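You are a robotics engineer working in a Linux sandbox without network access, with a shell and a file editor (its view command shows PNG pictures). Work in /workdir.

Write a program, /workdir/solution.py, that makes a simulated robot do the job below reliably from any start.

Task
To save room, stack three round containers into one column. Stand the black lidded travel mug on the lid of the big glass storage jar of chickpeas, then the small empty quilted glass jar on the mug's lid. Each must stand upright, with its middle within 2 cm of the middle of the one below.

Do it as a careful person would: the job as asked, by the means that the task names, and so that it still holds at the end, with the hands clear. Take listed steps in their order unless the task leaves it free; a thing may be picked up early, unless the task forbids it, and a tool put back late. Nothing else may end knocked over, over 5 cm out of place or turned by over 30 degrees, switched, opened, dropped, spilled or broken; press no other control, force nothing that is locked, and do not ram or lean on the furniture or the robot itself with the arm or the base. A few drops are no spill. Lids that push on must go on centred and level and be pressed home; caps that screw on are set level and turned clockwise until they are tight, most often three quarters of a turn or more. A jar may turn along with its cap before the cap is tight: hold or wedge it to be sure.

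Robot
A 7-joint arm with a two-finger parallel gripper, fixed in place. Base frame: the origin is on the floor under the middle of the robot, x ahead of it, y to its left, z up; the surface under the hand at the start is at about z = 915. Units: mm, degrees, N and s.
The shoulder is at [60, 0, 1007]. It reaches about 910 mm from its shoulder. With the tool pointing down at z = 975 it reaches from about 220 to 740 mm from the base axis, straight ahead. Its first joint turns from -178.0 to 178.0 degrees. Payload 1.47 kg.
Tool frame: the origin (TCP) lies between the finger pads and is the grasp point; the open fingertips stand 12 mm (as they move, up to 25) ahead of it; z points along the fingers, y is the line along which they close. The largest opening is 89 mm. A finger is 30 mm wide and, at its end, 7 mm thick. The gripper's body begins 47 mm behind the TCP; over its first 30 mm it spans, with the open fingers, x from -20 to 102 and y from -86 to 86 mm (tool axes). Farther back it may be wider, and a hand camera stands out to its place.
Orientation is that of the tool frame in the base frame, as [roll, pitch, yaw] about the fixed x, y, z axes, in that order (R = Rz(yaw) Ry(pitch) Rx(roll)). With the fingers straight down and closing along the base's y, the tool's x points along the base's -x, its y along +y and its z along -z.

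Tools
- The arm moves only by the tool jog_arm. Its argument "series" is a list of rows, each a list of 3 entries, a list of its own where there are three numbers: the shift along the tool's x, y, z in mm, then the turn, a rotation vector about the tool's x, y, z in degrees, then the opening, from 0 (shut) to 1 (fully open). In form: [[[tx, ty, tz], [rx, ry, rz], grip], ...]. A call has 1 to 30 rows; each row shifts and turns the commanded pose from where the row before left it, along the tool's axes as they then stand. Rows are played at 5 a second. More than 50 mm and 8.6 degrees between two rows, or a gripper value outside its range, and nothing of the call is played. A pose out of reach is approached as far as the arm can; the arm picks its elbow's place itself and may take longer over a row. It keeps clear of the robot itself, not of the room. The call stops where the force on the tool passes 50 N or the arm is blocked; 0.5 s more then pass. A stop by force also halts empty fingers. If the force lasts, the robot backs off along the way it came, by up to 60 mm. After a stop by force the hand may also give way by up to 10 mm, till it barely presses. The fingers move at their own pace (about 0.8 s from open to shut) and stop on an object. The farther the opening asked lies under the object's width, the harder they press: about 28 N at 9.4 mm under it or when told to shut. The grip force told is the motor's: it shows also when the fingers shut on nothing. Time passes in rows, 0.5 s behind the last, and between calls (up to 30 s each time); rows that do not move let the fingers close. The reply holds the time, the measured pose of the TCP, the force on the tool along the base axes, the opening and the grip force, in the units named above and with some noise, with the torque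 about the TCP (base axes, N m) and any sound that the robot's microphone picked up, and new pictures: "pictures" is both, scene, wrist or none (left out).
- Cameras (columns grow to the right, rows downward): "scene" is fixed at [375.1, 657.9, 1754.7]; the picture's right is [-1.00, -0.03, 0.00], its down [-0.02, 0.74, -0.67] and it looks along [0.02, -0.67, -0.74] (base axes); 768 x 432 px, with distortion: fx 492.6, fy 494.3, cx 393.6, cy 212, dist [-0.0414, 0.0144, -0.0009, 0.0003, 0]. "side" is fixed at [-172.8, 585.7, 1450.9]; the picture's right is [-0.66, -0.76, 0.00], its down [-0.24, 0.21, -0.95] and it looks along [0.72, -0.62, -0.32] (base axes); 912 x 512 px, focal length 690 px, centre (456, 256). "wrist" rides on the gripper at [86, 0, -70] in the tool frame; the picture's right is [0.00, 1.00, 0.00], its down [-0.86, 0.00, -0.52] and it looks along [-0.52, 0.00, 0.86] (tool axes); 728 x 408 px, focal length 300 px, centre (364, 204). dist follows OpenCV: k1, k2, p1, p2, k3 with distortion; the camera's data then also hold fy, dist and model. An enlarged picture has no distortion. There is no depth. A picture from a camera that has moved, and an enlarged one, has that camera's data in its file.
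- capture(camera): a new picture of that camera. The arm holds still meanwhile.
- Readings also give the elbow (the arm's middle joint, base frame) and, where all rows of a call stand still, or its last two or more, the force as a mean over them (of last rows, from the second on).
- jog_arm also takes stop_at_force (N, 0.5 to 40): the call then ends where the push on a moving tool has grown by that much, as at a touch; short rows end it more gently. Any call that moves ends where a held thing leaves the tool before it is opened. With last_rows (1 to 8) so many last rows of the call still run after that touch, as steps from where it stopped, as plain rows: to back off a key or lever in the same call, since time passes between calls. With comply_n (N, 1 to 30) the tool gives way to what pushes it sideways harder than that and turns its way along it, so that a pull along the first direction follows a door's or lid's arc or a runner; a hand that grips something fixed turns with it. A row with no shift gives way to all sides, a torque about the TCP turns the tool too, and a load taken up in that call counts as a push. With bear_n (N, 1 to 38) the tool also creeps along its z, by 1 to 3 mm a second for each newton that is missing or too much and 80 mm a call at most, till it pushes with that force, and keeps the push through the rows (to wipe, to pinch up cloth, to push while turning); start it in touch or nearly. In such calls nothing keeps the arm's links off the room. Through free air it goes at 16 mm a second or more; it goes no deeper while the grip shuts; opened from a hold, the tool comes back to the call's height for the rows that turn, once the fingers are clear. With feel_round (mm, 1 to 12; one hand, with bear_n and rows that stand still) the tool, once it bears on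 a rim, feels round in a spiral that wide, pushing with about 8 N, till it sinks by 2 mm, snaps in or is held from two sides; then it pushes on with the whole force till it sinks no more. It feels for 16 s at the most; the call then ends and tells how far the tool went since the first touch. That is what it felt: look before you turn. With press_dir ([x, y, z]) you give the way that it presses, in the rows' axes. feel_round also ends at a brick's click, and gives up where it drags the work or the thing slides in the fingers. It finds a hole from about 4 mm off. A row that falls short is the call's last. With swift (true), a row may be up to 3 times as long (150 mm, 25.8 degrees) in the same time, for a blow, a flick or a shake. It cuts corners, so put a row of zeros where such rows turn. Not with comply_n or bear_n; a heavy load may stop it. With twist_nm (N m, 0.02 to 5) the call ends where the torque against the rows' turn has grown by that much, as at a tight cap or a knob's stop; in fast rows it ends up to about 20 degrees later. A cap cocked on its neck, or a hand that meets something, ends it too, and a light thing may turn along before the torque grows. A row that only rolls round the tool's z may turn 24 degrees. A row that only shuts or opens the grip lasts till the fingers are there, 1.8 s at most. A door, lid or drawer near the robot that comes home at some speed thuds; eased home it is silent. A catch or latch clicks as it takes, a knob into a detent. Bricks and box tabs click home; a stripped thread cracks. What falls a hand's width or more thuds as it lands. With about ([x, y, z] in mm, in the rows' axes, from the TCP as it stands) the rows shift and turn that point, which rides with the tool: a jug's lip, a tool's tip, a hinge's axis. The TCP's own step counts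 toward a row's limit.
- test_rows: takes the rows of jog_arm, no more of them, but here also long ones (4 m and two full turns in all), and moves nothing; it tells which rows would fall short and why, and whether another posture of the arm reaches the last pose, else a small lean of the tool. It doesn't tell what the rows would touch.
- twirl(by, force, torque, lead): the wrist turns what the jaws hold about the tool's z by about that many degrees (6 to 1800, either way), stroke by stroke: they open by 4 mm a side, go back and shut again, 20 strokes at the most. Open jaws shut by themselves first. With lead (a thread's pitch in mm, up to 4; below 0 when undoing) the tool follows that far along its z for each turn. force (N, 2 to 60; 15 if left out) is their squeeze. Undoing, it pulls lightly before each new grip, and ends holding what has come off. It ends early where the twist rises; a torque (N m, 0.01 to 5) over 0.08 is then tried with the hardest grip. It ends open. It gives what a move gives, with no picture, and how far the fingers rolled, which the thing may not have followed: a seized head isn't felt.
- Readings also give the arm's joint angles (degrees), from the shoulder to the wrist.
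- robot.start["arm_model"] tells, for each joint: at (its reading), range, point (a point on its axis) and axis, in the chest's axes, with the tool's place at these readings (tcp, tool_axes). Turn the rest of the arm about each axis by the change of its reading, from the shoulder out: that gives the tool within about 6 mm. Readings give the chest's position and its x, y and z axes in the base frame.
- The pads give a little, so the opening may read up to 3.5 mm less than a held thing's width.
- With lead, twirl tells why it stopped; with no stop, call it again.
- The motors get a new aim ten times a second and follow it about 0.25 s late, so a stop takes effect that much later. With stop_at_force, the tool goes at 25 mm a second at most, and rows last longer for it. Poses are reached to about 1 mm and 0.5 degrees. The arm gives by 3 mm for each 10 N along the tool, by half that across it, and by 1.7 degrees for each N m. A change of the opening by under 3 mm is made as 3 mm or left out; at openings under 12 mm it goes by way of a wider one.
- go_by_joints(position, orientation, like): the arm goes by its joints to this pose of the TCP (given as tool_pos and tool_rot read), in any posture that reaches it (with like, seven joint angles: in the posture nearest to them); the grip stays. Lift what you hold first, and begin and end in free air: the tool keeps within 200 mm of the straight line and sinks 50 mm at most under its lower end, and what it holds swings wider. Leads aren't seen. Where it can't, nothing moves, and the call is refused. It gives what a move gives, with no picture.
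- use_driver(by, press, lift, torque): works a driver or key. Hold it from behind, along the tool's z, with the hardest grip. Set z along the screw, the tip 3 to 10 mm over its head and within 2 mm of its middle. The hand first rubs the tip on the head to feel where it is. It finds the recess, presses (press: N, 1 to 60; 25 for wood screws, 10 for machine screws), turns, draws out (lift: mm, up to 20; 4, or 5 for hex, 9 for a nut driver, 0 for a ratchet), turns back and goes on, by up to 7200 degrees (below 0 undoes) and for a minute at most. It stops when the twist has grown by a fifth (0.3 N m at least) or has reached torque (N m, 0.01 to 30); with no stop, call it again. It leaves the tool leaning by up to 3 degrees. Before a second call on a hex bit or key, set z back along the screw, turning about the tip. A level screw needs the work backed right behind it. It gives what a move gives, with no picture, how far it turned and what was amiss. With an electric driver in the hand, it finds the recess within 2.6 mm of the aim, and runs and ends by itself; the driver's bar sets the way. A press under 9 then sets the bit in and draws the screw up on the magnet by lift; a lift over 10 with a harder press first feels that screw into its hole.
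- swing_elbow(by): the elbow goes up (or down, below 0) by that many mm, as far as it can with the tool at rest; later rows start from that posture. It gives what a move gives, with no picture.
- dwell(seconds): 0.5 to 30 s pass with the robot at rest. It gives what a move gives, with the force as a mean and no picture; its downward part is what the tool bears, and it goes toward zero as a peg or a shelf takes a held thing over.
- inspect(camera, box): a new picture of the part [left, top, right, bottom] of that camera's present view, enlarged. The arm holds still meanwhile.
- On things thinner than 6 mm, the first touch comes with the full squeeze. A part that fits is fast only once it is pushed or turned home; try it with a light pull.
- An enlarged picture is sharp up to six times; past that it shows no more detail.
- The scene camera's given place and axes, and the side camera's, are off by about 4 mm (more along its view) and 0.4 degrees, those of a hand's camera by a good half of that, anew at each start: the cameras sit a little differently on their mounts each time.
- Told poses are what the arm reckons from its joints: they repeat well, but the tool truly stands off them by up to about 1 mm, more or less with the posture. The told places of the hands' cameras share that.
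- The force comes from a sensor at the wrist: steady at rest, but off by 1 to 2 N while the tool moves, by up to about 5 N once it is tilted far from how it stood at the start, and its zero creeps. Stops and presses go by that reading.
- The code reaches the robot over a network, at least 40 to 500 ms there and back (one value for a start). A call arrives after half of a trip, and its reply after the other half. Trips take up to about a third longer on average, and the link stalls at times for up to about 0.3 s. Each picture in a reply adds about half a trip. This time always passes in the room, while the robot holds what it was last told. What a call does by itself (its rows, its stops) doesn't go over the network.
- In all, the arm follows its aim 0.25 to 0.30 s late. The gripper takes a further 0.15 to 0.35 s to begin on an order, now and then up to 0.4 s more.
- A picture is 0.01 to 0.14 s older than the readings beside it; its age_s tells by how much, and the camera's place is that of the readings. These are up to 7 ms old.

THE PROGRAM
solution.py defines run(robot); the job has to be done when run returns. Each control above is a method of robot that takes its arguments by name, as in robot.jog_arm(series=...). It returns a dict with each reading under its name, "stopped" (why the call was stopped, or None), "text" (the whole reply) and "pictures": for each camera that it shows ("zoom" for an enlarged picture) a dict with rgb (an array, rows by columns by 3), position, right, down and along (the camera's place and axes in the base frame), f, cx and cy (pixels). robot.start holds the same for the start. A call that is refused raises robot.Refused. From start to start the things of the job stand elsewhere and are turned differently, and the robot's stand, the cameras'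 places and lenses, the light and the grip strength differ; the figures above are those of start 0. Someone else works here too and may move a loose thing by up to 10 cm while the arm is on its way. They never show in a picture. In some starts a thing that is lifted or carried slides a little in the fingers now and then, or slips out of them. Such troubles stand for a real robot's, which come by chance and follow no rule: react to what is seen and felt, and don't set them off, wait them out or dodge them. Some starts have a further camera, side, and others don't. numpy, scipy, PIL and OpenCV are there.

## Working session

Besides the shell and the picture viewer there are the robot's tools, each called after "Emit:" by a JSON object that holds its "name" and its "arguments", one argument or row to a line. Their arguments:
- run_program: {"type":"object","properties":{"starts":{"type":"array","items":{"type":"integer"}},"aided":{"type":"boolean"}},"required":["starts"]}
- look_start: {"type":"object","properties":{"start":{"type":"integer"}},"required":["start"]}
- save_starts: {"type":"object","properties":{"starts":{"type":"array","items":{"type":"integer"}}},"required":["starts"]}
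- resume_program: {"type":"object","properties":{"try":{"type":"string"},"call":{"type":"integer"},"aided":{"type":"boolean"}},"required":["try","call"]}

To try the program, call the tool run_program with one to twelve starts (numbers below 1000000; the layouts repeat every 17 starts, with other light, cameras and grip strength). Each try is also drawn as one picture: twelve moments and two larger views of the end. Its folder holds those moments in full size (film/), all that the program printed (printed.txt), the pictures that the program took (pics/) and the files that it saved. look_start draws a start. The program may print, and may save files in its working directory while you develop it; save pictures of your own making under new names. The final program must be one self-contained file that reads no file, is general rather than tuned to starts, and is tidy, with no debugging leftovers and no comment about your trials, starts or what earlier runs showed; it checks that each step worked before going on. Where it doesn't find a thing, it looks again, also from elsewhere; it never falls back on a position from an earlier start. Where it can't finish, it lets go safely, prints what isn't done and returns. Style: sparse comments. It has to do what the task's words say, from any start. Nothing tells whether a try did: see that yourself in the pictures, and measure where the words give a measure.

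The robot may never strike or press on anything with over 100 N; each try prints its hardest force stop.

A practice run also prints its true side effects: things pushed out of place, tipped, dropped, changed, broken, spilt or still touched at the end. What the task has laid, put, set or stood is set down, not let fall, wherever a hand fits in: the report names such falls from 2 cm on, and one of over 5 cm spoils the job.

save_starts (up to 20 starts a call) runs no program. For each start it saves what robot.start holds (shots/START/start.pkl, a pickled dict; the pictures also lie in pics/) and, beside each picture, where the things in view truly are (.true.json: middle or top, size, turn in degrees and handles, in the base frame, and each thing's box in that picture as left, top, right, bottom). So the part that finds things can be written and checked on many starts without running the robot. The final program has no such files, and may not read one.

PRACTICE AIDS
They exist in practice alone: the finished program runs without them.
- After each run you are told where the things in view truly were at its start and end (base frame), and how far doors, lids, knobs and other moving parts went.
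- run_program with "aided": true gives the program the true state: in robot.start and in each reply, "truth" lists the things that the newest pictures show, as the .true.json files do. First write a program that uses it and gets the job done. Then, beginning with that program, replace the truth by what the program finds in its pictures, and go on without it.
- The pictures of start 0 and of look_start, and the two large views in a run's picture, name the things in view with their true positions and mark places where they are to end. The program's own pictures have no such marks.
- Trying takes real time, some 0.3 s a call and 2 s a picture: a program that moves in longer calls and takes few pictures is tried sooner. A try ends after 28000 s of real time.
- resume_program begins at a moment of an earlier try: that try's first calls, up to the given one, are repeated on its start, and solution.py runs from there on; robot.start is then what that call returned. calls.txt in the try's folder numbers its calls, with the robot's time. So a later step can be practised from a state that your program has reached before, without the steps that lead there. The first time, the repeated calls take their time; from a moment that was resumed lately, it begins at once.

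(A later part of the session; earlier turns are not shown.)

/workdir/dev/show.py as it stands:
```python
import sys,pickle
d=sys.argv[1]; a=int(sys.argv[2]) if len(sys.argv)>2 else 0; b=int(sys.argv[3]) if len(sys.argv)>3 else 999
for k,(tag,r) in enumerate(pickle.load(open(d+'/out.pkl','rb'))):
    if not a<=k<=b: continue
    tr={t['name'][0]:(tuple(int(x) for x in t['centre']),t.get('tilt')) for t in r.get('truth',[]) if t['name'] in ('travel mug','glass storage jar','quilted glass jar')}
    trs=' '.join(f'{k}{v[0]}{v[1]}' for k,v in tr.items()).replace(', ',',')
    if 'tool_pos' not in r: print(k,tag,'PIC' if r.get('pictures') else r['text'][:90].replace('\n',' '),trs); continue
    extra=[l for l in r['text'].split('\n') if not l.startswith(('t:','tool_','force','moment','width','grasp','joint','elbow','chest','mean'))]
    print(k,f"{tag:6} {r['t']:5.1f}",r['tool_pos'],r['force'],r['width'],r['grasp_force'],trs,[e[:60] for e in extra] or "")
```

View /workdir/pics/a.jpg

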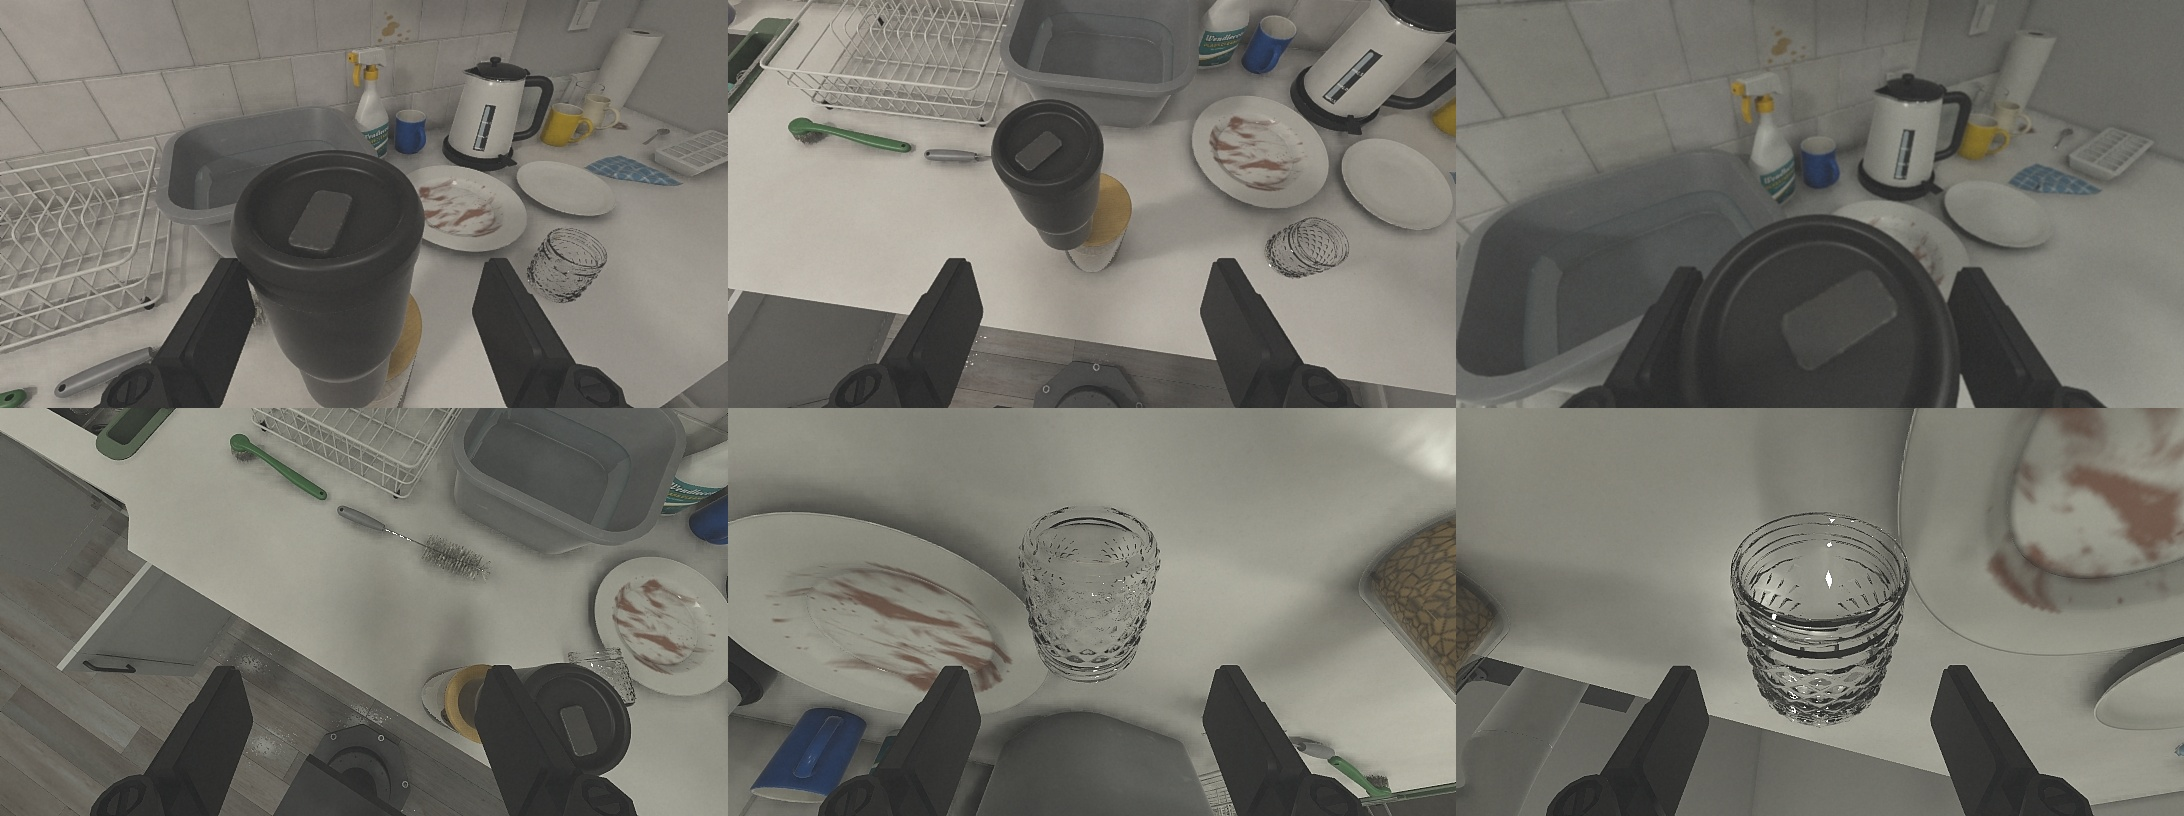

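```bash
cd /workdir; python3 dev/show.py runs/012_start62 14 27 | cut -c1-170;  python3 dev/show.py runs/012_start64 42 54 | cut -c1-170; for r in runs/008_start{39,42,50,44,46,36,40,37} runs/012_start{81,98,115,52,65,59,76,67,55}; do echo -n "${r#runs/} "; python3 dev/show.py $r 0 30 | grep -E "pick/fingers|set_down.*stopped|release" | sed -E 's/g\(.*//; s/^[0-9]+ [a-z_\/]+ +[0-9.]+ \[[^,]*,[^,]*, //' | tr '\n' '|' | tr -d ' '; echo; done
```

```text
14 pick    25.7 [374.5, 350.3, 1044.0] [-0.3, -0.5, 0.4] 88.8 0.0 t(378,351,991)0 g(474,53,997)0 q(499,-293,964)0 
15 pick/fingers  27.7 [374.2, 350.0, 1043.9] [-0.6, -1.3, 3.0] 78.0 27.8 t(378,351,991)0 g(474,53,997)0 q(499,-293,964)0 
16 pick    33.7 [374.7, 350.4, 1173.1] [-0.2, -0.3, -2.7] 77.5 28.1 t(369,351,1111)9 g(474,53,997)0 q(499,-293,964)0 
17 pick/withdraw  35.9 [274.8, 345.0, 1329.1] [-0.1, -0.4, -2.3] 77.5 27.1 t(269,345,1268)10 g(474,53,997)0 q(499,-293,964)0 
18 place/sight  37.1 [307.6, 328.5, 1292.9] [-0.6, -0.7, -2.2] 77.5 27.3 t(301,328,1231)10 g(474,53,997)0 q(499,-293,964)0 
19 place/sight/track PIC t(301,328,1231)10 g(474,53,997)0 q(499,-293,964)0
20 place   40.5 [471.4, 55.4, 1291.7] [-0.4, -0.6, -2.4] 77.5 27.0 t(466,58,1230)10 g(474,53,997)0 q(499,-293,964)0 
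21 place/set_down  43.8 [470.0, 56.9, 1246.6] [-0.5, -0.5, -2.2] 77.5 27.6 t(465,60,1185)9 g(474,53,997)0 q(499,-293,964)0 
22 place/set_down  47.9 [469.2, 56.7, 1236.6] [-0.3, -0.4, 0.7] 77.5 26.8 t(464,59,1175)9 g(474,53,997)0 q(499,-293,964)0 ['stopped in row 17: the force on the tool chang
23 place/set_down  49.6 [468.9, 56.4, 1236.6] [-0.1, -1.1, 0.8] 77.5 27.7 t(464,59,1175)9 g(474,53,997)0 q(499,-293,964)0 ['stopped in row 5: the force on the tool change
24 place/release/fingers  51.4 [468.8, 56.8, 1236.7] [-0.6, -0.1, 0.8] 88.8 0.0 t(462,67,1174)5 g(474,53,997)0 q(499,-293,964)0 
25 place/release  53.8 [400.3, 85.0, 1249.2] [-0.2, -0.4, 0.1] 88.8 0.2 t(443,84,1171)0 g(474,53,997)0 q(499,-293,964)0 
26 place/track PIC t(443,84,1171)0 g(474,53,997)0 q(499,-293,964)0
27 place   56.5 [330.0, 36.4, 1330.1] [-0.3, -0.2, 0.1] 88.8 0.1 t(443,84,1171)0 g(474,53,997)0 q(499,-293,964)0 
42 pick/fingers  74.5 [567.9, 1.2, 1042.3] [-0.3, -1.0, 0.1] 78.5 28.0 t(571,-1,991)0 g(652,-42,997)0 q(413,-51,964)0 
43 pick    80.7 [568.2, 0.1, 1174.0] [-0.1, -1.1, -2.9] 78.0 27.4 t(563,6,1113)8 g(652,-42,997)0 q(413,-51,964)0 
44 pick/withdraw  82.9 [493.4, 64.6, 1328.7] [0.1, -1.3, -2.7] 78.0 27.6 t(488,70,1268)9 g(652,-42,997)0 q(413,-51,964)0 
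45 place/sight  85.3 [544.8, 261.2, 1292.0] [0.1, -0.7, -2.7] 77.5 26.3 t(538,262,1231)10 g(652,-42,997)0 q(413,-51,964)0 
46 place/sight/track PIC t(537,262,1231)10 g(652,-42,997)0 q(413,-51,964)0
47 place   88.8 [647.7, -38.4, 1292.4] [-0.3, -1.3, -2.6] 77.5 26.7 t(643,-34,1231)10 g(652,-42,997)0 q(413,-51,964)0 
48 place/set_down  92.0 [648.3, -36.5, 1245.7] [-0.3, -1.1, -2.4] 77.5 26.5 t(643,-32,1184)10 g(652,-42,997)0 q(413,-51,964)0 
49 place/set_down  95.8 [649.3, -37.1, 1236.8] [-0.3, -1.0, 0.2] 77.5 26.7 t(644,-32,1175)10 g(652,-42,997)0 q(413,-51,964)0 ['stopped in row 15: the force on the tool ch
50 place/set_down  97.6 [648.9, -37.1, 1236.8] [0.2, -0.7, 0.9] 77.5 26.1 t(644,-32,1175)10 g(652,-42,997)0 q(413,-51,964)0 ['stopped in row 5: the force on the tool chan
51 place/release/fingers  99.6 [648.9, -37.0, 1236.8] [-0.5, -1.1, 0.1] 88.8 0.1 t(637,-35,1174)6 g(652,-42,997)0 q(413,-51,964)0 
52 place/release 102.0 [588.1, 3.8, 1249.3] [0.1, -1.1, 0.1] 88.8 0.0 t(615,-28,1171)0 g(652,-42,997)0 q(413,-51,964)0 
53 place/track PIC t(615,-28,1171)0 g(652,-42,997)0 q(413,-51,964)0
54 place  104.9 [506.4, -30.3, 1329.8] [0.0, -0.7, 0.3] 88.8 0.1 t(615,-28,1171)0 g(652,-42,997)0 q(413,-51,964)0 
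008_start39 1042.8][-0.1,0.6,0.3]77.523.6t(365,62,991)0|1222.5][0.4,0.3,0.3]77.523.7t(513,-93,1171)0|1222.5][-0.1,0.4,0.1]88.70.0t(513,-93,1171)0|1235.0][0.1,0.4,0.2]88.70.1t(513,-93,1171)0|
008_start42 1042.2][0.5,0.6,-0.1]79.228.0t(474,105,991)0|1221.8][0.9,0.2,0.1]79.227.6t(482,-8,1171)0|1221.8][0.3,0.3,-0.6]88.80.2t(483,-8,1171)0|1235.1][0.4,0.1,-0.3]88.80.1t(483,-8,1171)0|
008_start50 1042.3][-0.4,0.6,-0.7]78.825.8t(500,307,991)0|1222.0][0.0,1.3,-3.0]78.825.8t(430,-37,1171)0|1221.9][-0.1,0.9,-0.9]88.80.1t(430,-38,1171)0|1235.2][0.0,0.9,-0.7]88.80.1t(430,-38,1171)0|
008_start44 1041.6][0.5,0.3,0.4]78.927.9t(472,341,991)0|1221.3][0.8,-0.4,-0.5]78.927.2t(541,113,1171)0|1221.4][0.5,-0.2,0.6]88.80.1t(541,114,1171)0|1234.5][0.3,0.0,0.4]88.80.0t(541,114,1171)0|
008_start46 1042.7][-0.2,0.5,-0.7]78.826.9t(408,273,991)0|1222.3][0.3,0.7,-0.4]78.826.5t(427,130,1171)0|1222.4][-0.1,0.4,-0.5]88.80.1t(427,130,1171)0|1235.6][0.4,0.6,-0.6]88.80.0t(427,130,1171)0|
008_start36 1043.0][-0.6,1.1,0.3]79.228.2t(516,251,992)0|1225.5][0.4,0.2,0.0]77.524.4t(510,-54,1172)1|1225.4][1.1,0.3,0.8]77.524.1t(510,-54,1172)1|1225.4][0.0,0.3,0.1]88.80.0t(511,-54,1171)0|1238.0][-0.1,0.4,0.1]88.80.2t(511,-54,1171)0|
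008_start40 1042.9][-0.4,-0.4,0.3]78.428.0t(399,237,992)0|1222.6][1.1,-0.6,0.6]78.427.6t(462,15,1171)0|1222.7][0.2,-0.2,0.0]88.90.0t(462,15,1171)0|1235.5][-0.1,-0.1,0.2]88.90.0t(462,15,1171)0|
008_start37 1042.8][-2.7,0.5,-0.7]78.728.0t(559,124,991)0|1222.4][-2.3,0.3,-0.3]78.727.9t(526,-40,1171)0|1222.5][-2.5,0.6,-0.5]89.00.1t(526,-41,1171)0|1235.3][-2.1,0.7,-0.8]89.00.2t(526,-41,1171)0|
012_start81 1042.1][-0.1,-0.1,0.4]79.227.6t(424,249,991)0|1221.4][0.9,0.2,0.0]79.228.0t(652,-38,1171)0|1221.4][0.1,0.4,0.3]88.30.0t(652,-39,1171)0|1234.7][0.2,0.3,0.4]88.80.1t(652,-39,1171)0|
012_start98 1042.8][-0.1,0.1,-0.1]79.227.9t(424,248,991)0|1226.8][0.0,-0.4,0.7]78.024.8t(652,-42,1171)0|1226.8][0.2,-0.2,1.1]78.024.5t(652,-42,1171)0|1225.9][0.0,-0.4,0.3]88.80.0t(653,-42,1171)0|1238.4][-0.1,-0.8,0.2]88.80.1t(653,-42,1171)0|
012_start115 1042.3][-1.0,-0.8,-0.7]79.228.3t(424,248,992)0|1256.9][-0.2,-0.8,-1.3]80.527.8t(653,-39,1172)1|1256.9][-0.2,-0.9,-0.2]80.527.3t(653,-39,1172)1|1256.9][-0.3,-1.0,0.0]80.527.1t(653,-39,1172)1|1256.9][-0.7,-0.7,-1.1]88.80.1t(654,-39,1171)0|1269.1][-0.6,-0.4,-0.8]88.80.0t(654,-39,1171)0|
012_start52 1042.2][-0.4,-0.2,0.3]79.227.7t(458,302,992)0|1221.4][-0.5,0.1,0.1]79.228.0t(590,-10,1171)0|1221.4][-0.6,0.1,0.1]88.80.0t(589,-10,1171)0|1234.4][-0.4,0.4,0.3]88.80.0t(589,-10,1171)0|
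012_start65 1043.0][1.3,0.0,1.5]79.227.8t(517,186,991)0|1222.7][1.4,-0.3,0.9]79.227.6t(668,6,1171)0|1222.8][0.9,0.1,1.3]88.80.1t(668,6,1171)0|1235.9][1.0,-0.2,1.2]88.80.2t(668,6,1171)0|
012_start59 1042.8][0.1,-0.3,-0.2]79.727.5t(475,105,992)0|1222.4][0.4,-0.1,0.1]79.727.5t(481,-11,1171)0|1222.4][0.3,0.5,-0.3]88.70.1t(481,-12,1171)0|1234.8][0.5,0.5,-0.2]88.70.1t(481,-12,1171)0|
012_start76 1042.3][-0.1,-0.4,-0.2]79.124.0t(474,104,991)0|1222.2][0.4,-0.5,0.7]79.123.5t(481,-9,1171)0|1222.3][-0.2,-0.3,0.2]88.80.0t(481,-9,1171)0|1235.4][-0.2,-0.1,-0.2]88.80.0t(481,-9,1171)0|
012_start67 1043.2][-1.2,0.5,2.4]78.827.8t(500,307,992)0|1222.9][-0.3,-0.1,0.4]78.827.7t(429,-31,1171)0|1222.8][-0.4,-0.3,0.0]88.70.1t(429,-31,1171)0|1236.2][-0.5,-0.3,0.0]88.70.1t(429,-31,1171)0|
012_start55 1042.4][-0.1,0.4,-0.1]78.827.5t(429,263,992)0|1222.1][0.3,0.7,0.7]78.827.6t(582,49,1171)0|1222.1][0.1,0.8,0.1]88.80.1t(582,48,1171)0|1235.0][0.2,0.8,0.0]88.80.0t(582,48,1171)0|
```

```bash
cd /workdir; ls; ls dev runs; wc -l dev/prog.py; cat dev/prog.py
```

```text
dev
pics
runs
shots
solution.py
start0
dev:
__pycache__
data.py
ed.py
exp.py
g.py
kin.py
mont.py
probe.py
prof.py
prog.py
replay.py
show.py
t1.py
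t2.py
t3.py
t4.py
t5.py
t6.py
t7.py
vis.py
wm.py
wrap.py

runs:
002_start0
003_start0
004_start0
004_start1
004_start2
004_start3
004_start4
004_start7
005_start10
005_start11
005_start12
005_start13
005_start14
005_start15
005_start16
005_start2
005_start5
005_start6
005_start8
005_start9
006_start10
006_start11
006_start12
006_start15
006_start16
006_start5
006_start6
006_start8
006_start9
007_start17
007_start18
007_start19
007_start25
007_start27
007_start30
008_start35
008_start36
008_start37
008_start39
008_start40
008_start42
008_start44
008_start46
008_start47
008_start48
008_start49
008_start50
009_start47
010_start47
011_start47
012_start115
012_start52
012_start55
012_start59
012_start62
012_start64
012_start65
012_start66
012_start67
012_start76
012_start81
012_start98
731 dev/prog.py
"""Stand the travel mug on the storage jar, and the quilted jar on the mug.

Things are found in the hand camera's pictures by laying their round profiles on the edges seen.
A pose is (x, y, z, pitch, heading): the fingers point that far below the level, camera on top.
"""
import copy
import itertools
from dataclasses import dataclass, replace
from functools import cached_property

import cv2
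import numpy as np
from scipy.ndimage import maximum_filter
from scipy.spatial.transform import Rotation

X, Y, UP = np.eye(3)
COUNTER = 915.0
AREA = ((270, 810), (-620, 580))
LOOKOUTS = ((500, 0), (500, -260), (500, 260), (660, -130), (660, 130), (400, -440), (400, 440))
SHOULDER = np.array([60.0, 0.0, 1007.0])
CAMERA_AT, CAMERA_DIP = np.array([86.0, 0.0, -70.0]), 31  # in the tool frame
PALM = 42  # free room behind the TCP
CENTRED, ALLOWED = 9, 20
ATTEMPTS = 8

# Balls (x, y, z, radius) in the tool frame that cover the open hand; the last is the wrist.
HAND = np.array([(x, side * y, z, r) for side in (-1, 1) for x, y, z, r in (
    (8, 47, 4, 8), (-8, 47, 4, 8), (8, 50, -10, 9), (-8, 50, -10, 9), (8, 54, -25, 11), (-8, 54, -25, 11),
    (0, 64, -40, 14), (0, 73, -58, 14), (0, 60, -80, 16), (0, 35, -70, 26), (0, 25, -105, 36))]
    + [(86, 0, -72, 28), (-48, 0, -115, 32), (0, 0, -145, 45), (0, 0, -190, 48), (0, 0, -245, 55),
       (-76, 0, -247, 70)], float)


class Retry(Exception):
    """A step did not work, and is worth another try."""


class Stuck(Exception):
    """The job cannot go on."""


def unit(v):
    return v / np.linalg.norm(v, axis=-1, keepdims=True)


def level(azimuth):
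    return np.array([np.cos(np.radians(azimuth)), np.sin(np.radians(azimuth)), 0.0])


def azimuth_of(v, near=0.0):
    return near + (np.degrees(np.arctan2(v[1], v[0])) - near + 180) % 360 - 180


def apart(a, b):
    return np.linalg.norm(a[:2] - b[:2])


# Things

@dataclass(frozen=True)
class Kind:
    name: str
    height: float
    radius: float
    parts: tuple  # convex pieces of the profile that shows, as (height, radius) pairs
    cue: str
    edge: str

    @property
    def profile(self):
        return sum(self.parts, ())


JAR = Kind("storage jar", 180, 50, (((164, 50), (178.5, 50), (180, 48.5)),), "wood", "wood")
MUG = Kind("travel mug", 175, 41, (((0, 32), (2, 33.3), (62, 34.3)),
                                   ((62, 34.3), (82, 39), (153, 40.7), (167, 40.7), (175, 36.5))), "black", "shade")
GLASS = Kind("quilted jar", 98, 40, (((0, 35.5), (5, 38.5), (15, 40.3), (72, 40.3), (93, 39), (98, 37.7)),),
             "facets", "shade")


@dataclass
class Thing:
    kind: Kind
    base: np.ndarray
    axis: np.ndarray
    score: float = 0.0

    @property
    def top(self):
        return self.base + self.kind.height * self.axis

    @property
    def middle(self):
        return (self.base + self.top) / 2

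    @property
    def upright(self):
        return self.axis[2] > 0.9

    def shifted(self, shift):
        return replace(self, base=self.base + shift)

    def swung(self, degrees):
        axis = level(azimuth_of(self.axis) + degrees)
        return replace(self, base=self.middle - axis * self.kind.height / 2, axis=axis)

    def rings(self, profile, count=72, grow=0.0):
        a = unit(np.cross(self.axis, X if self.upright else UP))
        t = np.linspace(0, 2 * np.pi, count, endpoint=False)[:, None]
        ring = np.cos(t) * a + np.sin(t) * np.cross(self.axis, a)
        return np.vstack([self.base + h * self.axis + (r + grow) * ring for h, r in profile])


# Seeing

def sample(image, uv):
    flat = uv.reshape(-1, uv.shape[-2], 2).astype(np.float32)
    out = np.concatenate([cv2.remap(image, part, None, cv2.INTER_LINEAR)
                          for part in np.array_split(flat, len(flat) // 30000 + 1)])
    return out.reshape(uv.shape[:-1] + image.shape[2:])


def blur(image, sigma):
    return cv2.GaussianBlur(image, (0, 0), sigma)


def gradient(image, sigma):
    return np.dstack(np.gradient(blur(image, sigma))[::-1]) * (2.5 * np.hypot(sigma, 0.8))


class View:
    """A picture, its camera, and maps of how much each pixel looks like each material."""

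    def __init__(self, picture, offset=0.0):
        self.rgb = picture["rgb"].astype(np.float32) + 4
        self.position = np.array(picture["position"]) + offset
        self.axes = np.array([picture["right"], picture["down"], picture["along"]])
        self.f, self.centre = picture["f"], np.array([picture["cx"], picture["cy"]]) - 0.5
        self.grey = self.rgb.mean(2)
        self.shade = -np.log(self.grey)
        low, high = np.percentile(self.grey, [55, 90])
        self.white = np.median(self.rgb[(self.grey >= low) & (self.grey <= high)], axis=0)
        self.free = np.zeros_like(self.grey)
        self.free[3:-3, 3:-3] = 1

    def project(self, points):
        local = (points - self.position) @ self.axes.T
        return self.centre + self.f * local[..., :2] / np.maximum(local[..., 2:], 5)

    def behind(self, bodies):
        """The same view, less what these convex bodies hide."""
        view = copy.copy(self)
        view.free = self.free.copy()
        for points in bodies:
            cv2.fillConvexPoly(view.free, cv2.convexHull(self.project(points).astype(np.int32)), 0)
        return view

    @cached_property
    def tint(self):
        r, g, b = cv2.split(np.log(blur(self.rgb, 0.8) / self.white))
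        return (r + g) / 2 - b, r - g

    @cached_property
    def wood(self):
        yellow, red = self.tint
        return np.clip((yellow - 0.6 * np.maximum(red - 0.5 * yellow, 0)) / 0.5, 0, 1)

    @cached_property
    def black(self):
        return np.clip((0.62 - self.grey / self.white.mean()) / 0.17, 0, 1)

    @cached_property
    def facets(self):
        grey = blur(self.grey, 0.6)
        closed = cv2.morphologyEx(grey, cv2.MORPH_CLOSE, np.ones((7, 7)))
        lines = np.clip((closed - grey) / self.white.mean() / 0.1 - 0.4, 0, 1)
        plain = np.clip(2 - np.hypot(*self.tint) / 0.1, 0, 1)
        return np.clip(2.5 * blur(lines * plain, 2.5), 0, 1)


def outline(view, thing):
    """Points on the thing's silhouette, and their outward normals in the picture."""
    hulls = []
    for part in thing.kind.parts:
        points = thing.rings(part)
        uv = view.project(points).astype(np.float32)
        order = cv2.convexHull(uv, returnPoints=False)[:, 0]
        hulls.append((points[order], uv[order]))
    found = []
    for points, uv in hulls:
        step = np.roll(uv, -1, 0) - uv
        length = np.r_[0, np.cumsum(np.linalg.norm(step, axis=1))]
        at = np.arange(0, length[-1], max(2.5, length[-1] / 160))
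        k = np.searchsorted(length, at, "right") - 1
        share = ((at - length[k]) / (length[k + 1] - length[k]))[:, None]
        spots = points[k] + share * (np.roll(points, -1, 0) - points)[k]
        normals = unit(step[k][:, ::-1] * [1, -1])
        keep = [all(cv2.pointPolygonTest(other, tuple(p), False) < 0 for _, other in hulls if other is not uv)
                for p in view.project(spots) + normals]
        found.append(np.hstack([spots, normals])[keep])
    found = np.vstack(found)
    return found[:, :3], found[:, 3:]


def edge_support(view, slope, points, normals, gap):
    """How well the picture's edges agree with each of many outlines."""
    def soft(v):
        return v / (v + 0.15)

    uv = view.project(points)
    seen, g = sample(view.free, uv), sample(slope, uv)
    across = -(g * normals).sum(-1)
    along = np.abs(g[..., 0] * normals[:, 1] - g[..., 1] * normals[:, 0])
    beyond = np.abs((sample(slope, uv + gap * normals) * normals).sum(-1))
    value = soft(np.maximum(across - along, 0)) - 0.5 * soft(beyond)
    return (value * seen).sum(-1) / np.maximum(seen.sum(-1), 0.4 * len(normals))


def align(view, cue, silhouette, span, ways):
    """The shift along the ways, up to span, that lays a silhouette on a cue's edges; and its score."""
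    reach = 7 if len(ways) < 3 else 5
    grid = np.array(list(itertools.product(range(-reach, reach + 1), repeat=len(ways))))
    shift, step = np.zeros(3), span / reach
    while True:
        points, normals = silhouette(shift)
        if len(points) < 10:
            return shift, 0.0
        scale = view.f / np.linalg.norm(points - view.position, axis=1).mean()
        sigma = max(0.7, 0.5 * step * scale)
        shifts = step * grid @ np.array(ways)
        score = edge_support(view, gradient(cue, sigma), points + shifts[:, None], normals, 2 + 2.5 * sigma)
        shift = shift + shifts[score.argmax()]
        if step < 0.3:
            return shift, score.max()
        step /= 3


def camera_offset(view, tcp, axes, width):
    """How far the camera sits from its told place (tool axes), judged by the open fingers."""
    w, tip = width / 2, 11.5
    edges = [((12, w, tip), (-12, w, tip)), ((-15, w, 8), (-15, w, -20)),
             ((15, w + 6, tip), (15, w + 3, tip)), ((15, w + 7, 0), (15, w + 7, 9))]
    points, normals = [], []
    for side, ends in itertools.product((-1, 1), edges):
        line = tcp + (np.linspace(*ends, 12) * [1, side, 1]) @ axes.T
        du, dv = unit(view.project(line[-1]) - view.project(line[0]))
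        points.extend(line)
        normals.extend([(-side * dv, side * du)] * len(line))
    shift, score = align(view, view.shade, lambda by: (np.array(points) + by, np.array(normals)), 7, axes.T)
    return -shift @ axes, score


def best(things):
    return max(things, key=lambda thing: thing.score, default=None)


def fit(view, thing, span):
    shift, score = align(view, getattr(view, thing.kind.edge),
                         lambda by: outline(view, thing.shifted(by)), span, (X, Y))
    return replace(thing.shifted(shift), score=score)


def refit(view, thing, span=18):
    """The thing where it shows best near its supposed place."""
    if thing.upright:
        return fit(view, thing, span)
    for swings in (0, 180), (-16, -8, 0, 8, 16), (-4, -2, 0, 2, 4):
        thing = best(fit(view, thing.swung(swing), span) for swing in swings)
    return thing


def guesses(view, kind, height, axes):
    """The likeliest places for a thing, by its material inside its outline and not outside."""
    cue = blur(getattr(view, kind.cue), 1.5)
    xs, ys = (np.arange(low, high, 7.0) for low, high in AREA)
    places = np.stack(np.meshgrid(xs, ys, [height]), -1).reshape(-1, 1, 3)
    heights = np.linspace(kind.profile[0][0], kind.height, 6)[1:]
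    body = list(zip(heights, np.interp(heights, *np.transpose(kind.profile))))
    scores = []
    for axis in axes:
        thing, means = Thing(kind, np.zeros(3), axis), []
        for points in thing.rings(body, 8, -8), thing.rings(body[1::3], 16, 16):
            uv = view.project(places + points)
            seen = sample(view.free, uv)
            means.append((sample(cue, uv) * seen).sum(1) / np.maximum(seen.sum(1), 0.6 * len(points)))
        scores.append((means[0] - 0.7 * means[1]).reshape(len(ys), len(xs)))
    score, which = np.max(scores, 0), np.argmax(scores, 0).ravel()
    peaks = np.flatnonzero((score == maximum_filter(score, 7)) & (score > 0.2))
    peaks = peaks[np.argsort(-score.flat[peaks])][:3]
    return [Thing(kind, places[k, 0], axes[which[k]], score.flat[k]) for k in peaks]


def search(view, kind, height, may_lie=False):
    """The best match in the whole view, scored by material and outline together; or None."""
    def matches(height, axes):
        for guess in guesses(view, kind, height, axes):
            thing = refit(view, guess, 21)
            yield replace(thing, score=np.sqrt(guess.score * max(thing.score, 0)))

    found = list(matches(height, [UP]))
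    if may_lie and not any(thing.score > 0.58 for thing in found):
        found += matches(height + kind.radius, [level(a) for a in range(0, 360, 20)])
    return best(thing for thing in found if thing.score > 0.33)


# Poses and plans

def tool_axes(pose):
    pitch, ahead = np.radians(pose[3]), level(pose[4])
    x = np.sin(pitch) * ahead + np.cos(pitch) * UP
    z = np.cos(pitch) * ahead - np.sin(pitch) * UP
    return np.column_stack([x, level(pose[4] - 90), z])


def radial(point):
    return azimuth_of(point[:3] - SHOULDER)


def shifted(pose, shift):
    return np.r_[pose[:3] + shift, pose[3:]]


def backed(pose, distance):
    return shifted(pose, -distance * tool_axes(pose)[:, 2])


def at_height(pose, height):
    return np.r_[pose[:2], height, pose[3:]]


def drawn_in(pose, radius):
    return shifted(pose, -level(radial(pose)) * max(apart(pose, SHOULDER) - radius, 0))


def aimed(point, height, pitch, aside=0.0):
    """The pose at this height from which the camera sees a point, so far aside in the picture."""
    pose = np.r_[point, pitch, radial(point)]
    camera = tool_axes(pose) @ CAMERA_AT
    sight = tool_axes(np.r_[point, max(pitch + CAMERA_DIP, 58), pose[4]]) @ [0, aside, 1]
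    return shifted(pose, sight * (height + camera[2] - point[2]) / sight[2] - camera)


def strain(pose):
    """How much too near the shoulder, or too far from it, the wrist is at or just behind a pose."""
    reaches = [np.linalg.norm(backed(pose, distance)[:3] - SHOULDER) for distance in (247, 347)]
    return max(330 - min(reaches), max(reaches) - 680, 0)


def path(poses, step, swing=6.0):
    """Evenly spaced poses from the first one, which is left out, through the others."""
    points = []
    for a, b in zip(poses, poses[1:]):
        count = max(np.linalg.norm((b - a)[:3]) / step, np.linalg.norm((b - a)[3:]) / swing, 1)
        points.extend(np.linspace(a, b, int(np.ceil(count)) + 1)[1:])
    return points


def clearance(poses, balls, obstacles):
    """The least gap between the hand or forearm and the upright obstacles along a way."""
    spots = np.array([pose[:3] + balls[:, :3] @ tool_axes(pose).T for pose in path(poses, 40, 20)])
    forearm = np.linspace(spots[:, -1], SHOULDER + 270 * UP, 8, axis=1)
    spots, radii = np.hstack([spots, forearm]), np.r_[balls[:, 3], [70] * 8]
    gaps = [np.inf]
    for thing in obstacles:
        beside = np.linalg.norm((spots - thing.base)[..., :2], axis=-1) - thing.kind.radius
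< truncated lines 461-494 >
...tanding(thing.base, heading)
        tcp = thing.base + self.hang * thing.axis + self.short * UP
        return np.r_[tcp, 90 + self.lean, azimuth_of(thing.axis, heading)]

    def held(self, pose):
        axes, lean = tool_axes(pose), np.radians(self.lean)
        axis, inward = axes @ [np.cos(lean), 0, -np.sin(lean)], axes @ [np.sin(lean), 0, np.cos(lean)]
        return Thing(self.kind, pose[:3] + self.short * inward - self.hang * axis, axis)

    def balls(self):
        lean, radius = np.radians(self.lean), self.kind.radius
        return [(-t * np.cos(lean), 0, t * np.sin(lean), radius) for t in np.linspace(0, self.hang - 20, 4)]


# The mug is taken from the side, below its lid, which is wider than its body and only pushed on.
GRIPS = {MUG: [Grip(MUG, 10, 5)], GLASS: [Grip(GLASS, lean) for lean in (50, 45, 55, 40, 60, 35, 65, 70)]}


@dataclass
class Plan:
    grip: Grip
    side: float  # +1 where the hand points left of the way out from the shoulder, else -1
    route: list  # poses from the travelling height down toward the thing
    grasp: np.ndarray
    cost: float

    @property
    def lifted(self):
        return at_height(self.grasp, min(self.grasp[2] + 130, self.route[0][2]))


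def plans(thing, support, cruise):
    """Ways to take a thing; a lying one is stood up in the hand on the way back."""
    kind, outward = thing.kind, radial(thing.middle)
    inward = np.copysign(1, radial(support.top) - outward)
    if thing.upright:
        for (rank, grip), swing in itertools.product(enumerate(GRIPS[kind]), range(-90, 91, 5)):
            grasp = grip.pose(thing, outward + swing)
            height = max(cruise, grip.hover(support))
            high = drawn_in(at_height(backed(grasp, 100), height), 560)
            side = np.sign(swing) or inward
            cost = 3 * rank + 0.4 * abs(swing) + 0.5 * strain(grasp) + 15 * (side != inward)
            yield Plan(grip, side, [high], grasp, cost)
        return
    for lean, swing, near in itertools.product((8, 12, 16, 20, 25), range(-45, 46, 15), (-90, 90)):
        grip, bearing = Grip(kind, lean, 5), outward + swing
        grasp = grip.pose(thing, bearing + near)
        height = max(cruise + 30, grip.hover(support))
        spot = (SHOULDER + 420 * level(bearing))[:2]
        route = [np.r_[spot, height, lean, bearing], np.r_[spot, 1300, 60, bearing],
                 np.r_[spot, 1130, 90, bearing], np.r_[spot, 1130, 90, grasp[4]]]
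        cost = abs(grip.hang - 0.62 * kind.height) + 0.2 * abs(swing) + 0.1 * abs(grasp[4] - bearing)
        yield Plan(grip, inward, route, grasp, cost)


# The arm

class Arm:
    def __init__(self, robot):
        self.robot, self.opening, self.held_width = robot, 1.0, None
        self.offset, self.offset_score = np.zeros(3), 0.3
        start = robot.start
        self.note(start, radial(np.array(start["tool_pos"])) - start["joint angles"][6])

    def note(self, reply, heading):
        self.axes = Rotation.from_euler("xyz", reply["tool_rot"], degrees=True).as_matrix()
        pitch = np.degrees(np.arctan2(-self.axes[2, 2], self.axes[2, 0]))
        self.pose = np.r_[reply["tool_pos"], pitch, azimuth_of(self.axes[:, 1], heading - 90) + 90]
        self.width, self.force = reply["width"], reply["force"]
        if self.held_width and self.width < self.held_width - 8:
            self.held_width = None
            raise Retry("it slipped out of the fingers")

    def rows(self, poses):
        rows, position, axes = [], self.pose[:3], self.axes
        for pose in poses:
            turn = Rotation.from_matrix(axes.T @ tool_axes(pose)).as_rotvec(degrees=True)
            rows.append([((pose[:3] - position) @ axes).tolist(), turn.tolist(), self.opening])
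            position, axes = pose[:3], tool_axes(pose)
        return rows

    def reaches(self, poses):
        rows = self.rows(path([self.pose, *poses], 300, 45)[:30])
        return "would fall short" not in self.robot.test_rows(series=rows)["text"]

    def move(self, target, step=30, **stops):
        """Go straight toward a pose; tell whether nothing stopped the arm."""
        while True:
            poses = path([self.pose, target], step)
            reply = self.robot.jog_arm(series=self.rows(poses[:30]), pictures="none", **stops)
            self.note(reply, (self.pose[4] + poses[:30][-1][4]) / 2)
            if reply["stopped"] or len(poses) <= 30:
                return not reply["stopped"]

    def go(self, target, step=30, **stops):
        if not self.move(target, step, **stops) or np.linalg.norm((self.pose - target)[:3]) > 6:
            raise Retry("the arm was stopped on its way")

    def fingers(self, opening):
        self.opening, self.held_width = opening, None
        reply = self.robot.jog_arm(series=[[[0, 0, 0], [0, 0, 0], opening]] * 3, pictures="none")
        self.note(reply, self.pose[4])

    def unfold(self, pose):
        """Turn the camera outward and take a posture with the elbow up."""
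        self.move(np.r_[self.pose[:2], max(self.pose[2], 1280), 90, 0])
        self.move(pose)
        orientation = Rotation.from_matrix(tool_axes(pose)).as_euler("xyz", degrees=True)
        try:
            self.note(self.robot.go_by_joints(position=pose[:3].tolist(), orientation=orientation.tolist(),
                                              like=[0, -50, 0, 110, 0, 75, 0]), pose[4])
        except self.robot.Refused:
            pass

    def look(self, calibrate=False):
        picture = self.robot.capture(camera="wrist")["pictures"]["wrist"]
        if calibrate:
            offset, score = camera_offset(View(picture), self.pose[:3], self.axes, self.width)
            if score > self.offset_score:
                self.offset, self.offset_score = offset, score
        finger = np.array([(x, self.width / 2 + y, z) for x in (-18, 18)
                           for y, z in ((-2, 15), (11, 15), (-3, -30), (22, -30), (-15, -47), (45, -47))])
        fingers = [self.pose[:3] + (finger * [1, side, 1]) @ self.axes.T for side in (-1, 1)]
        return View(picture, self.axes @ self.offset).behind(fingers)


# The job

class Job:
    def __init__(self, robot):
        self.arm = Arm(robot)
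        self.known = {}
        self.plan = None
        self.way_out = []

    @property
    def cruise(self):
        return max([1330] + [thing.top[2] + 50 for thing in self.known.values()])

    def others(self, kind):
        return [thing for thing in self.known.values() if thing.kind is not kind and thing.upright]

    def look(self, kind, height, calibrate=False):
        """A view for finding a thing at this height, less the other things that may hide it."""
        things = [thing for thing in self.others(kind) if thing.top[2] > height + 10]
        if self.arm.held_width:
            things.append(self.plan.grip.held(self.arm.pose))
        bodies = [thing.rings(((0, thing.kind.profile[0][1]), *thing.kind.profile), 24, 2) for thing in things]
        return self.arm.look(calibrate).behind(bodies)

    def track(self, thing):
        """The thing as seen now near its supposed place, or None."""
        seen = refit(self.look(thing.kind, thing.base[2]), thing)
        return seen if seen.score > 0.24 else None

    def find(self, kind, height, may_lie=False):
        """Look for a thing from here, then over its last place, then from elsewhere."""
        points = [np.r_[spot, height] for spot in LOOKOUTS]
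        if kind in self.known:
            points.insert(0, self.known.pop(kind).middle)
        cruise, found = max(self.cruise, self.arm.pose[2]), []
        for point in [None, *points]:
            if point is not None:
                self.arm.move(drawn_in(aimed(point, cruise, 45), 540))
            thing = search(self.look(kind, height, calibrate=True), kind, height, may_lie)
            found += [thing] if thing else []
            if thing and thing.score > 0.47:
                break
        if not found:
            raise Stuck(f"the {kind.name} was not found")
        self.known[kind] = best(found)
        return self.known[kind]

    def choose_plan(self, thing, support):
        obstacles = [other for other in self.others(thing.kind) if apart(other.base, thing.middle) > 45]
        ranked = []
        for plan in plans(thing, support, self.cruise):
            way_in = [*plan.route, backed(plan.grasp, 100), plan.grasp]
            laden = np.vstack([plan.grip.balls(), HAND])
            gap = min(clearance(way_in, HAND, obstacles),
                      clearance([plan.grasp, plan.lifted, *plan.route[::-1]], laden, obstacles))
            if gap > -2:
                ranked.append((plan.cost + 3 * max(25 - gap, 0), plan, way_in))
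        can_place, refusals = {}, 0
        for _, plan, way_in in sorted(ranked, key=lambda entry: entry[0]):
            hold = plan.grip, plan.side
            if hold not in can_place:
                rest = plan.grip.resting(support, plan.side)
                can_place[hold] = self.arm.reaches([at_height(rest, plan.grip.hover(support)), rest, backed(rest, 75)])
            if can_place[hold]:
                if self.arm.reaches([*way_in, plan.lifted]):
                    return plan
                refusals += 1
                if refusals > 60:
                    break
        raise Retry("no free way leads to it")

    def withdraw(self, step=30):
        while self.way_out:
            self.arm.go(self.way_out[-1], step)
            self.way_out.pop()

    def pick(self, thing, support):
        plan = self.plan = self.choose_plan(thing, support)
        self.arm.move(at_height(self.arm.pose, max(self.arm.pose[2], self.cruise)))
        for pose in plan.route:
            self.arm.go(pose)
            self.way_out.append(pose)
        self.way_out.append(backed(plan.grasp, 100))
        for distance, slack in (100, 14), (60, 3.5):
            self.arm.go(backed(plan.grasp, distance))
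            seen = self.track(thing)
            if seen is None or apart(seen.top, thing.top) > slack:
                raise Retry("it is no longer where it was seen")
            thing = self.known[thing.kind] = seen
            plan.grasp = plan.grip.pose(thing, plan.grasp[4])
        self.arm.go(plan.grasp, step=10, stop_at_force=5)
        unladen = self.arm.force[2]
        self.arm.fingers(0.0)
        if not 73 < self.arm.width < 85:
            raise Retry("the fingers did not close on it")
        self.arm.held_width = self.arm.width
        self.way_out.pop()
        self.arm.go(plan.lifted, step=5)
        if unladen - self.arm.force[2] < 1.1:
            raise Stuck("cap only")
        self.withdraw()

    def sight(self, support):
        """Find the support again, looking past the held thing."""
        grip, kind, height = self.plan.grip, support.kind, support.base[2]
        for aside in 0.85, 0.85, 1.2, 0.85, 0.5, 0.85:
            self.arm.move(aimed(support.top, grip.hover(support), grip.lean, -self.plan.side * aside))
            seen = self.track(support)
            if seen and apart(seen.base, support.base) < 12:
                self.known[kind] = seen
                return seen
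            support = search(self.look(kind, height), kind, height) or support
        raise Retry(f"the {kind.name} is not in sight")

    def set_down(self, rest):
        """Lower the held thing until it touches; it may have slid down in the fingers."""
        self.arm.move(shifted(rest, 24 * UP), step=4, stop_at_force=4)
        expected = rest[2]
        for _ in range(5):
            if self.arm.move(shifted(rest, -8 * UP), step=0.8, stop_at_force=3):
                break
            if abs(self.arm.pose[2] - expected) < 2:
                return True
            expected = self.arm.pose[2]
        return False

    def release(self):
        self.arm.fingers(1.0)
        self.arm.move(backed(self.arm.pose, 75), step=10)

    def place(self, support):
        """Stand the held thing on the support; return it as seen afterwards."""
        grip = self.plan.grip
        for _ in range(3):
            support = self.sight(support)
            rest = grip.resting(support, self.plan.side)
            self.arm.go(at_height(rest, grip.hover(support)))
            self.way_out = [self.arm.pose]
            if self.set_down(rest):
                break
            self.withdraw()
        else:
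            raise Retry("it found no footing")
        self.way_out = []
        thing = self.known[grip.kind] = Thing(grip.kind, support.top, UP)
        self.release()
        seen = self.track(thing)
        self.arm.move(aimed(thing.base, self.cruise, 35))
        seen = seen or self.track(thing) or search(self.look(grip.kind, thing.base[2]), grip.kind, thing.base[2])
        if not seen:
            raise Retry(f"it is not seen on the {support.kind.name}")
        self.known[grip.kind] = seen
        return seen

    def free_hand(self):
        """Put back what is still held, open, and rise to the travelling height."""
        try:
            if self.arm.held_width:
                self.withdraw()
                for pose in [*self.plan.route, self.plan.lifted]:
                    self.arm.move(pose)
                self.way_out = list(self.plan.route)
                self.set_down(self.plan.grasp)
                self.release()
        except Retry:
            pass
        if self.arm.opening < 1:
            self.arm.fingers(1.0)
        while self.way_out:
            self.arm.move(self.way_out.pop(), step=20)
        if self.arm.pose[2] < self.cruise - 10:
            self.arm.move(at_height(self.arm.pose, self.cruise))

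    def stack(self, kind, below, height):
        thing = None
        for _ in range(ATTEMPTS):
            try:
                support = self.find(below, height)
                self.pick(thing or self.find(kind, COUNTER, may_lie=True), support)
                thing = self.place(support)
                miss = apart(thing.base, self.known[below].base)
                print(f"The {kind.name} stands {miss:.0f} mm off the middle of the {below.name}.")
                if miss < CENTRED:
                    return
            except Retry as reason:
                print(f"The {kind.name}: {reason}.")
                thing = None
                self.free_hand()
        if thing is None or miss > ALLOWED - 3:
            raise Stuck("every attempt failed")


def run(robot):
    job = Job(robot)
    steps = [(MUG, JAR, COUNTER), (GLASS, MUG, COUNTER + JAR.height)]
    try:
        job.arm.unfold(np.array([350.0, 0.0, job.cruise, 46.0, 0.0]))
        while steps:
            job.stack(*steps[0])
            steps.pop(0)
    except (Stuck, robot.Refused) as reason:
        job.free_hand()
        for kind, below, _ in steps:
            print(f"Not done: the {kind.name} is not on the {below.name} ({reason}).")
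        return
    job.arm.move(drawn_in(np.r_[job.arm.pose[:3], 45, job.arm.pose[4]], 250))
    print("The column stands.")
```

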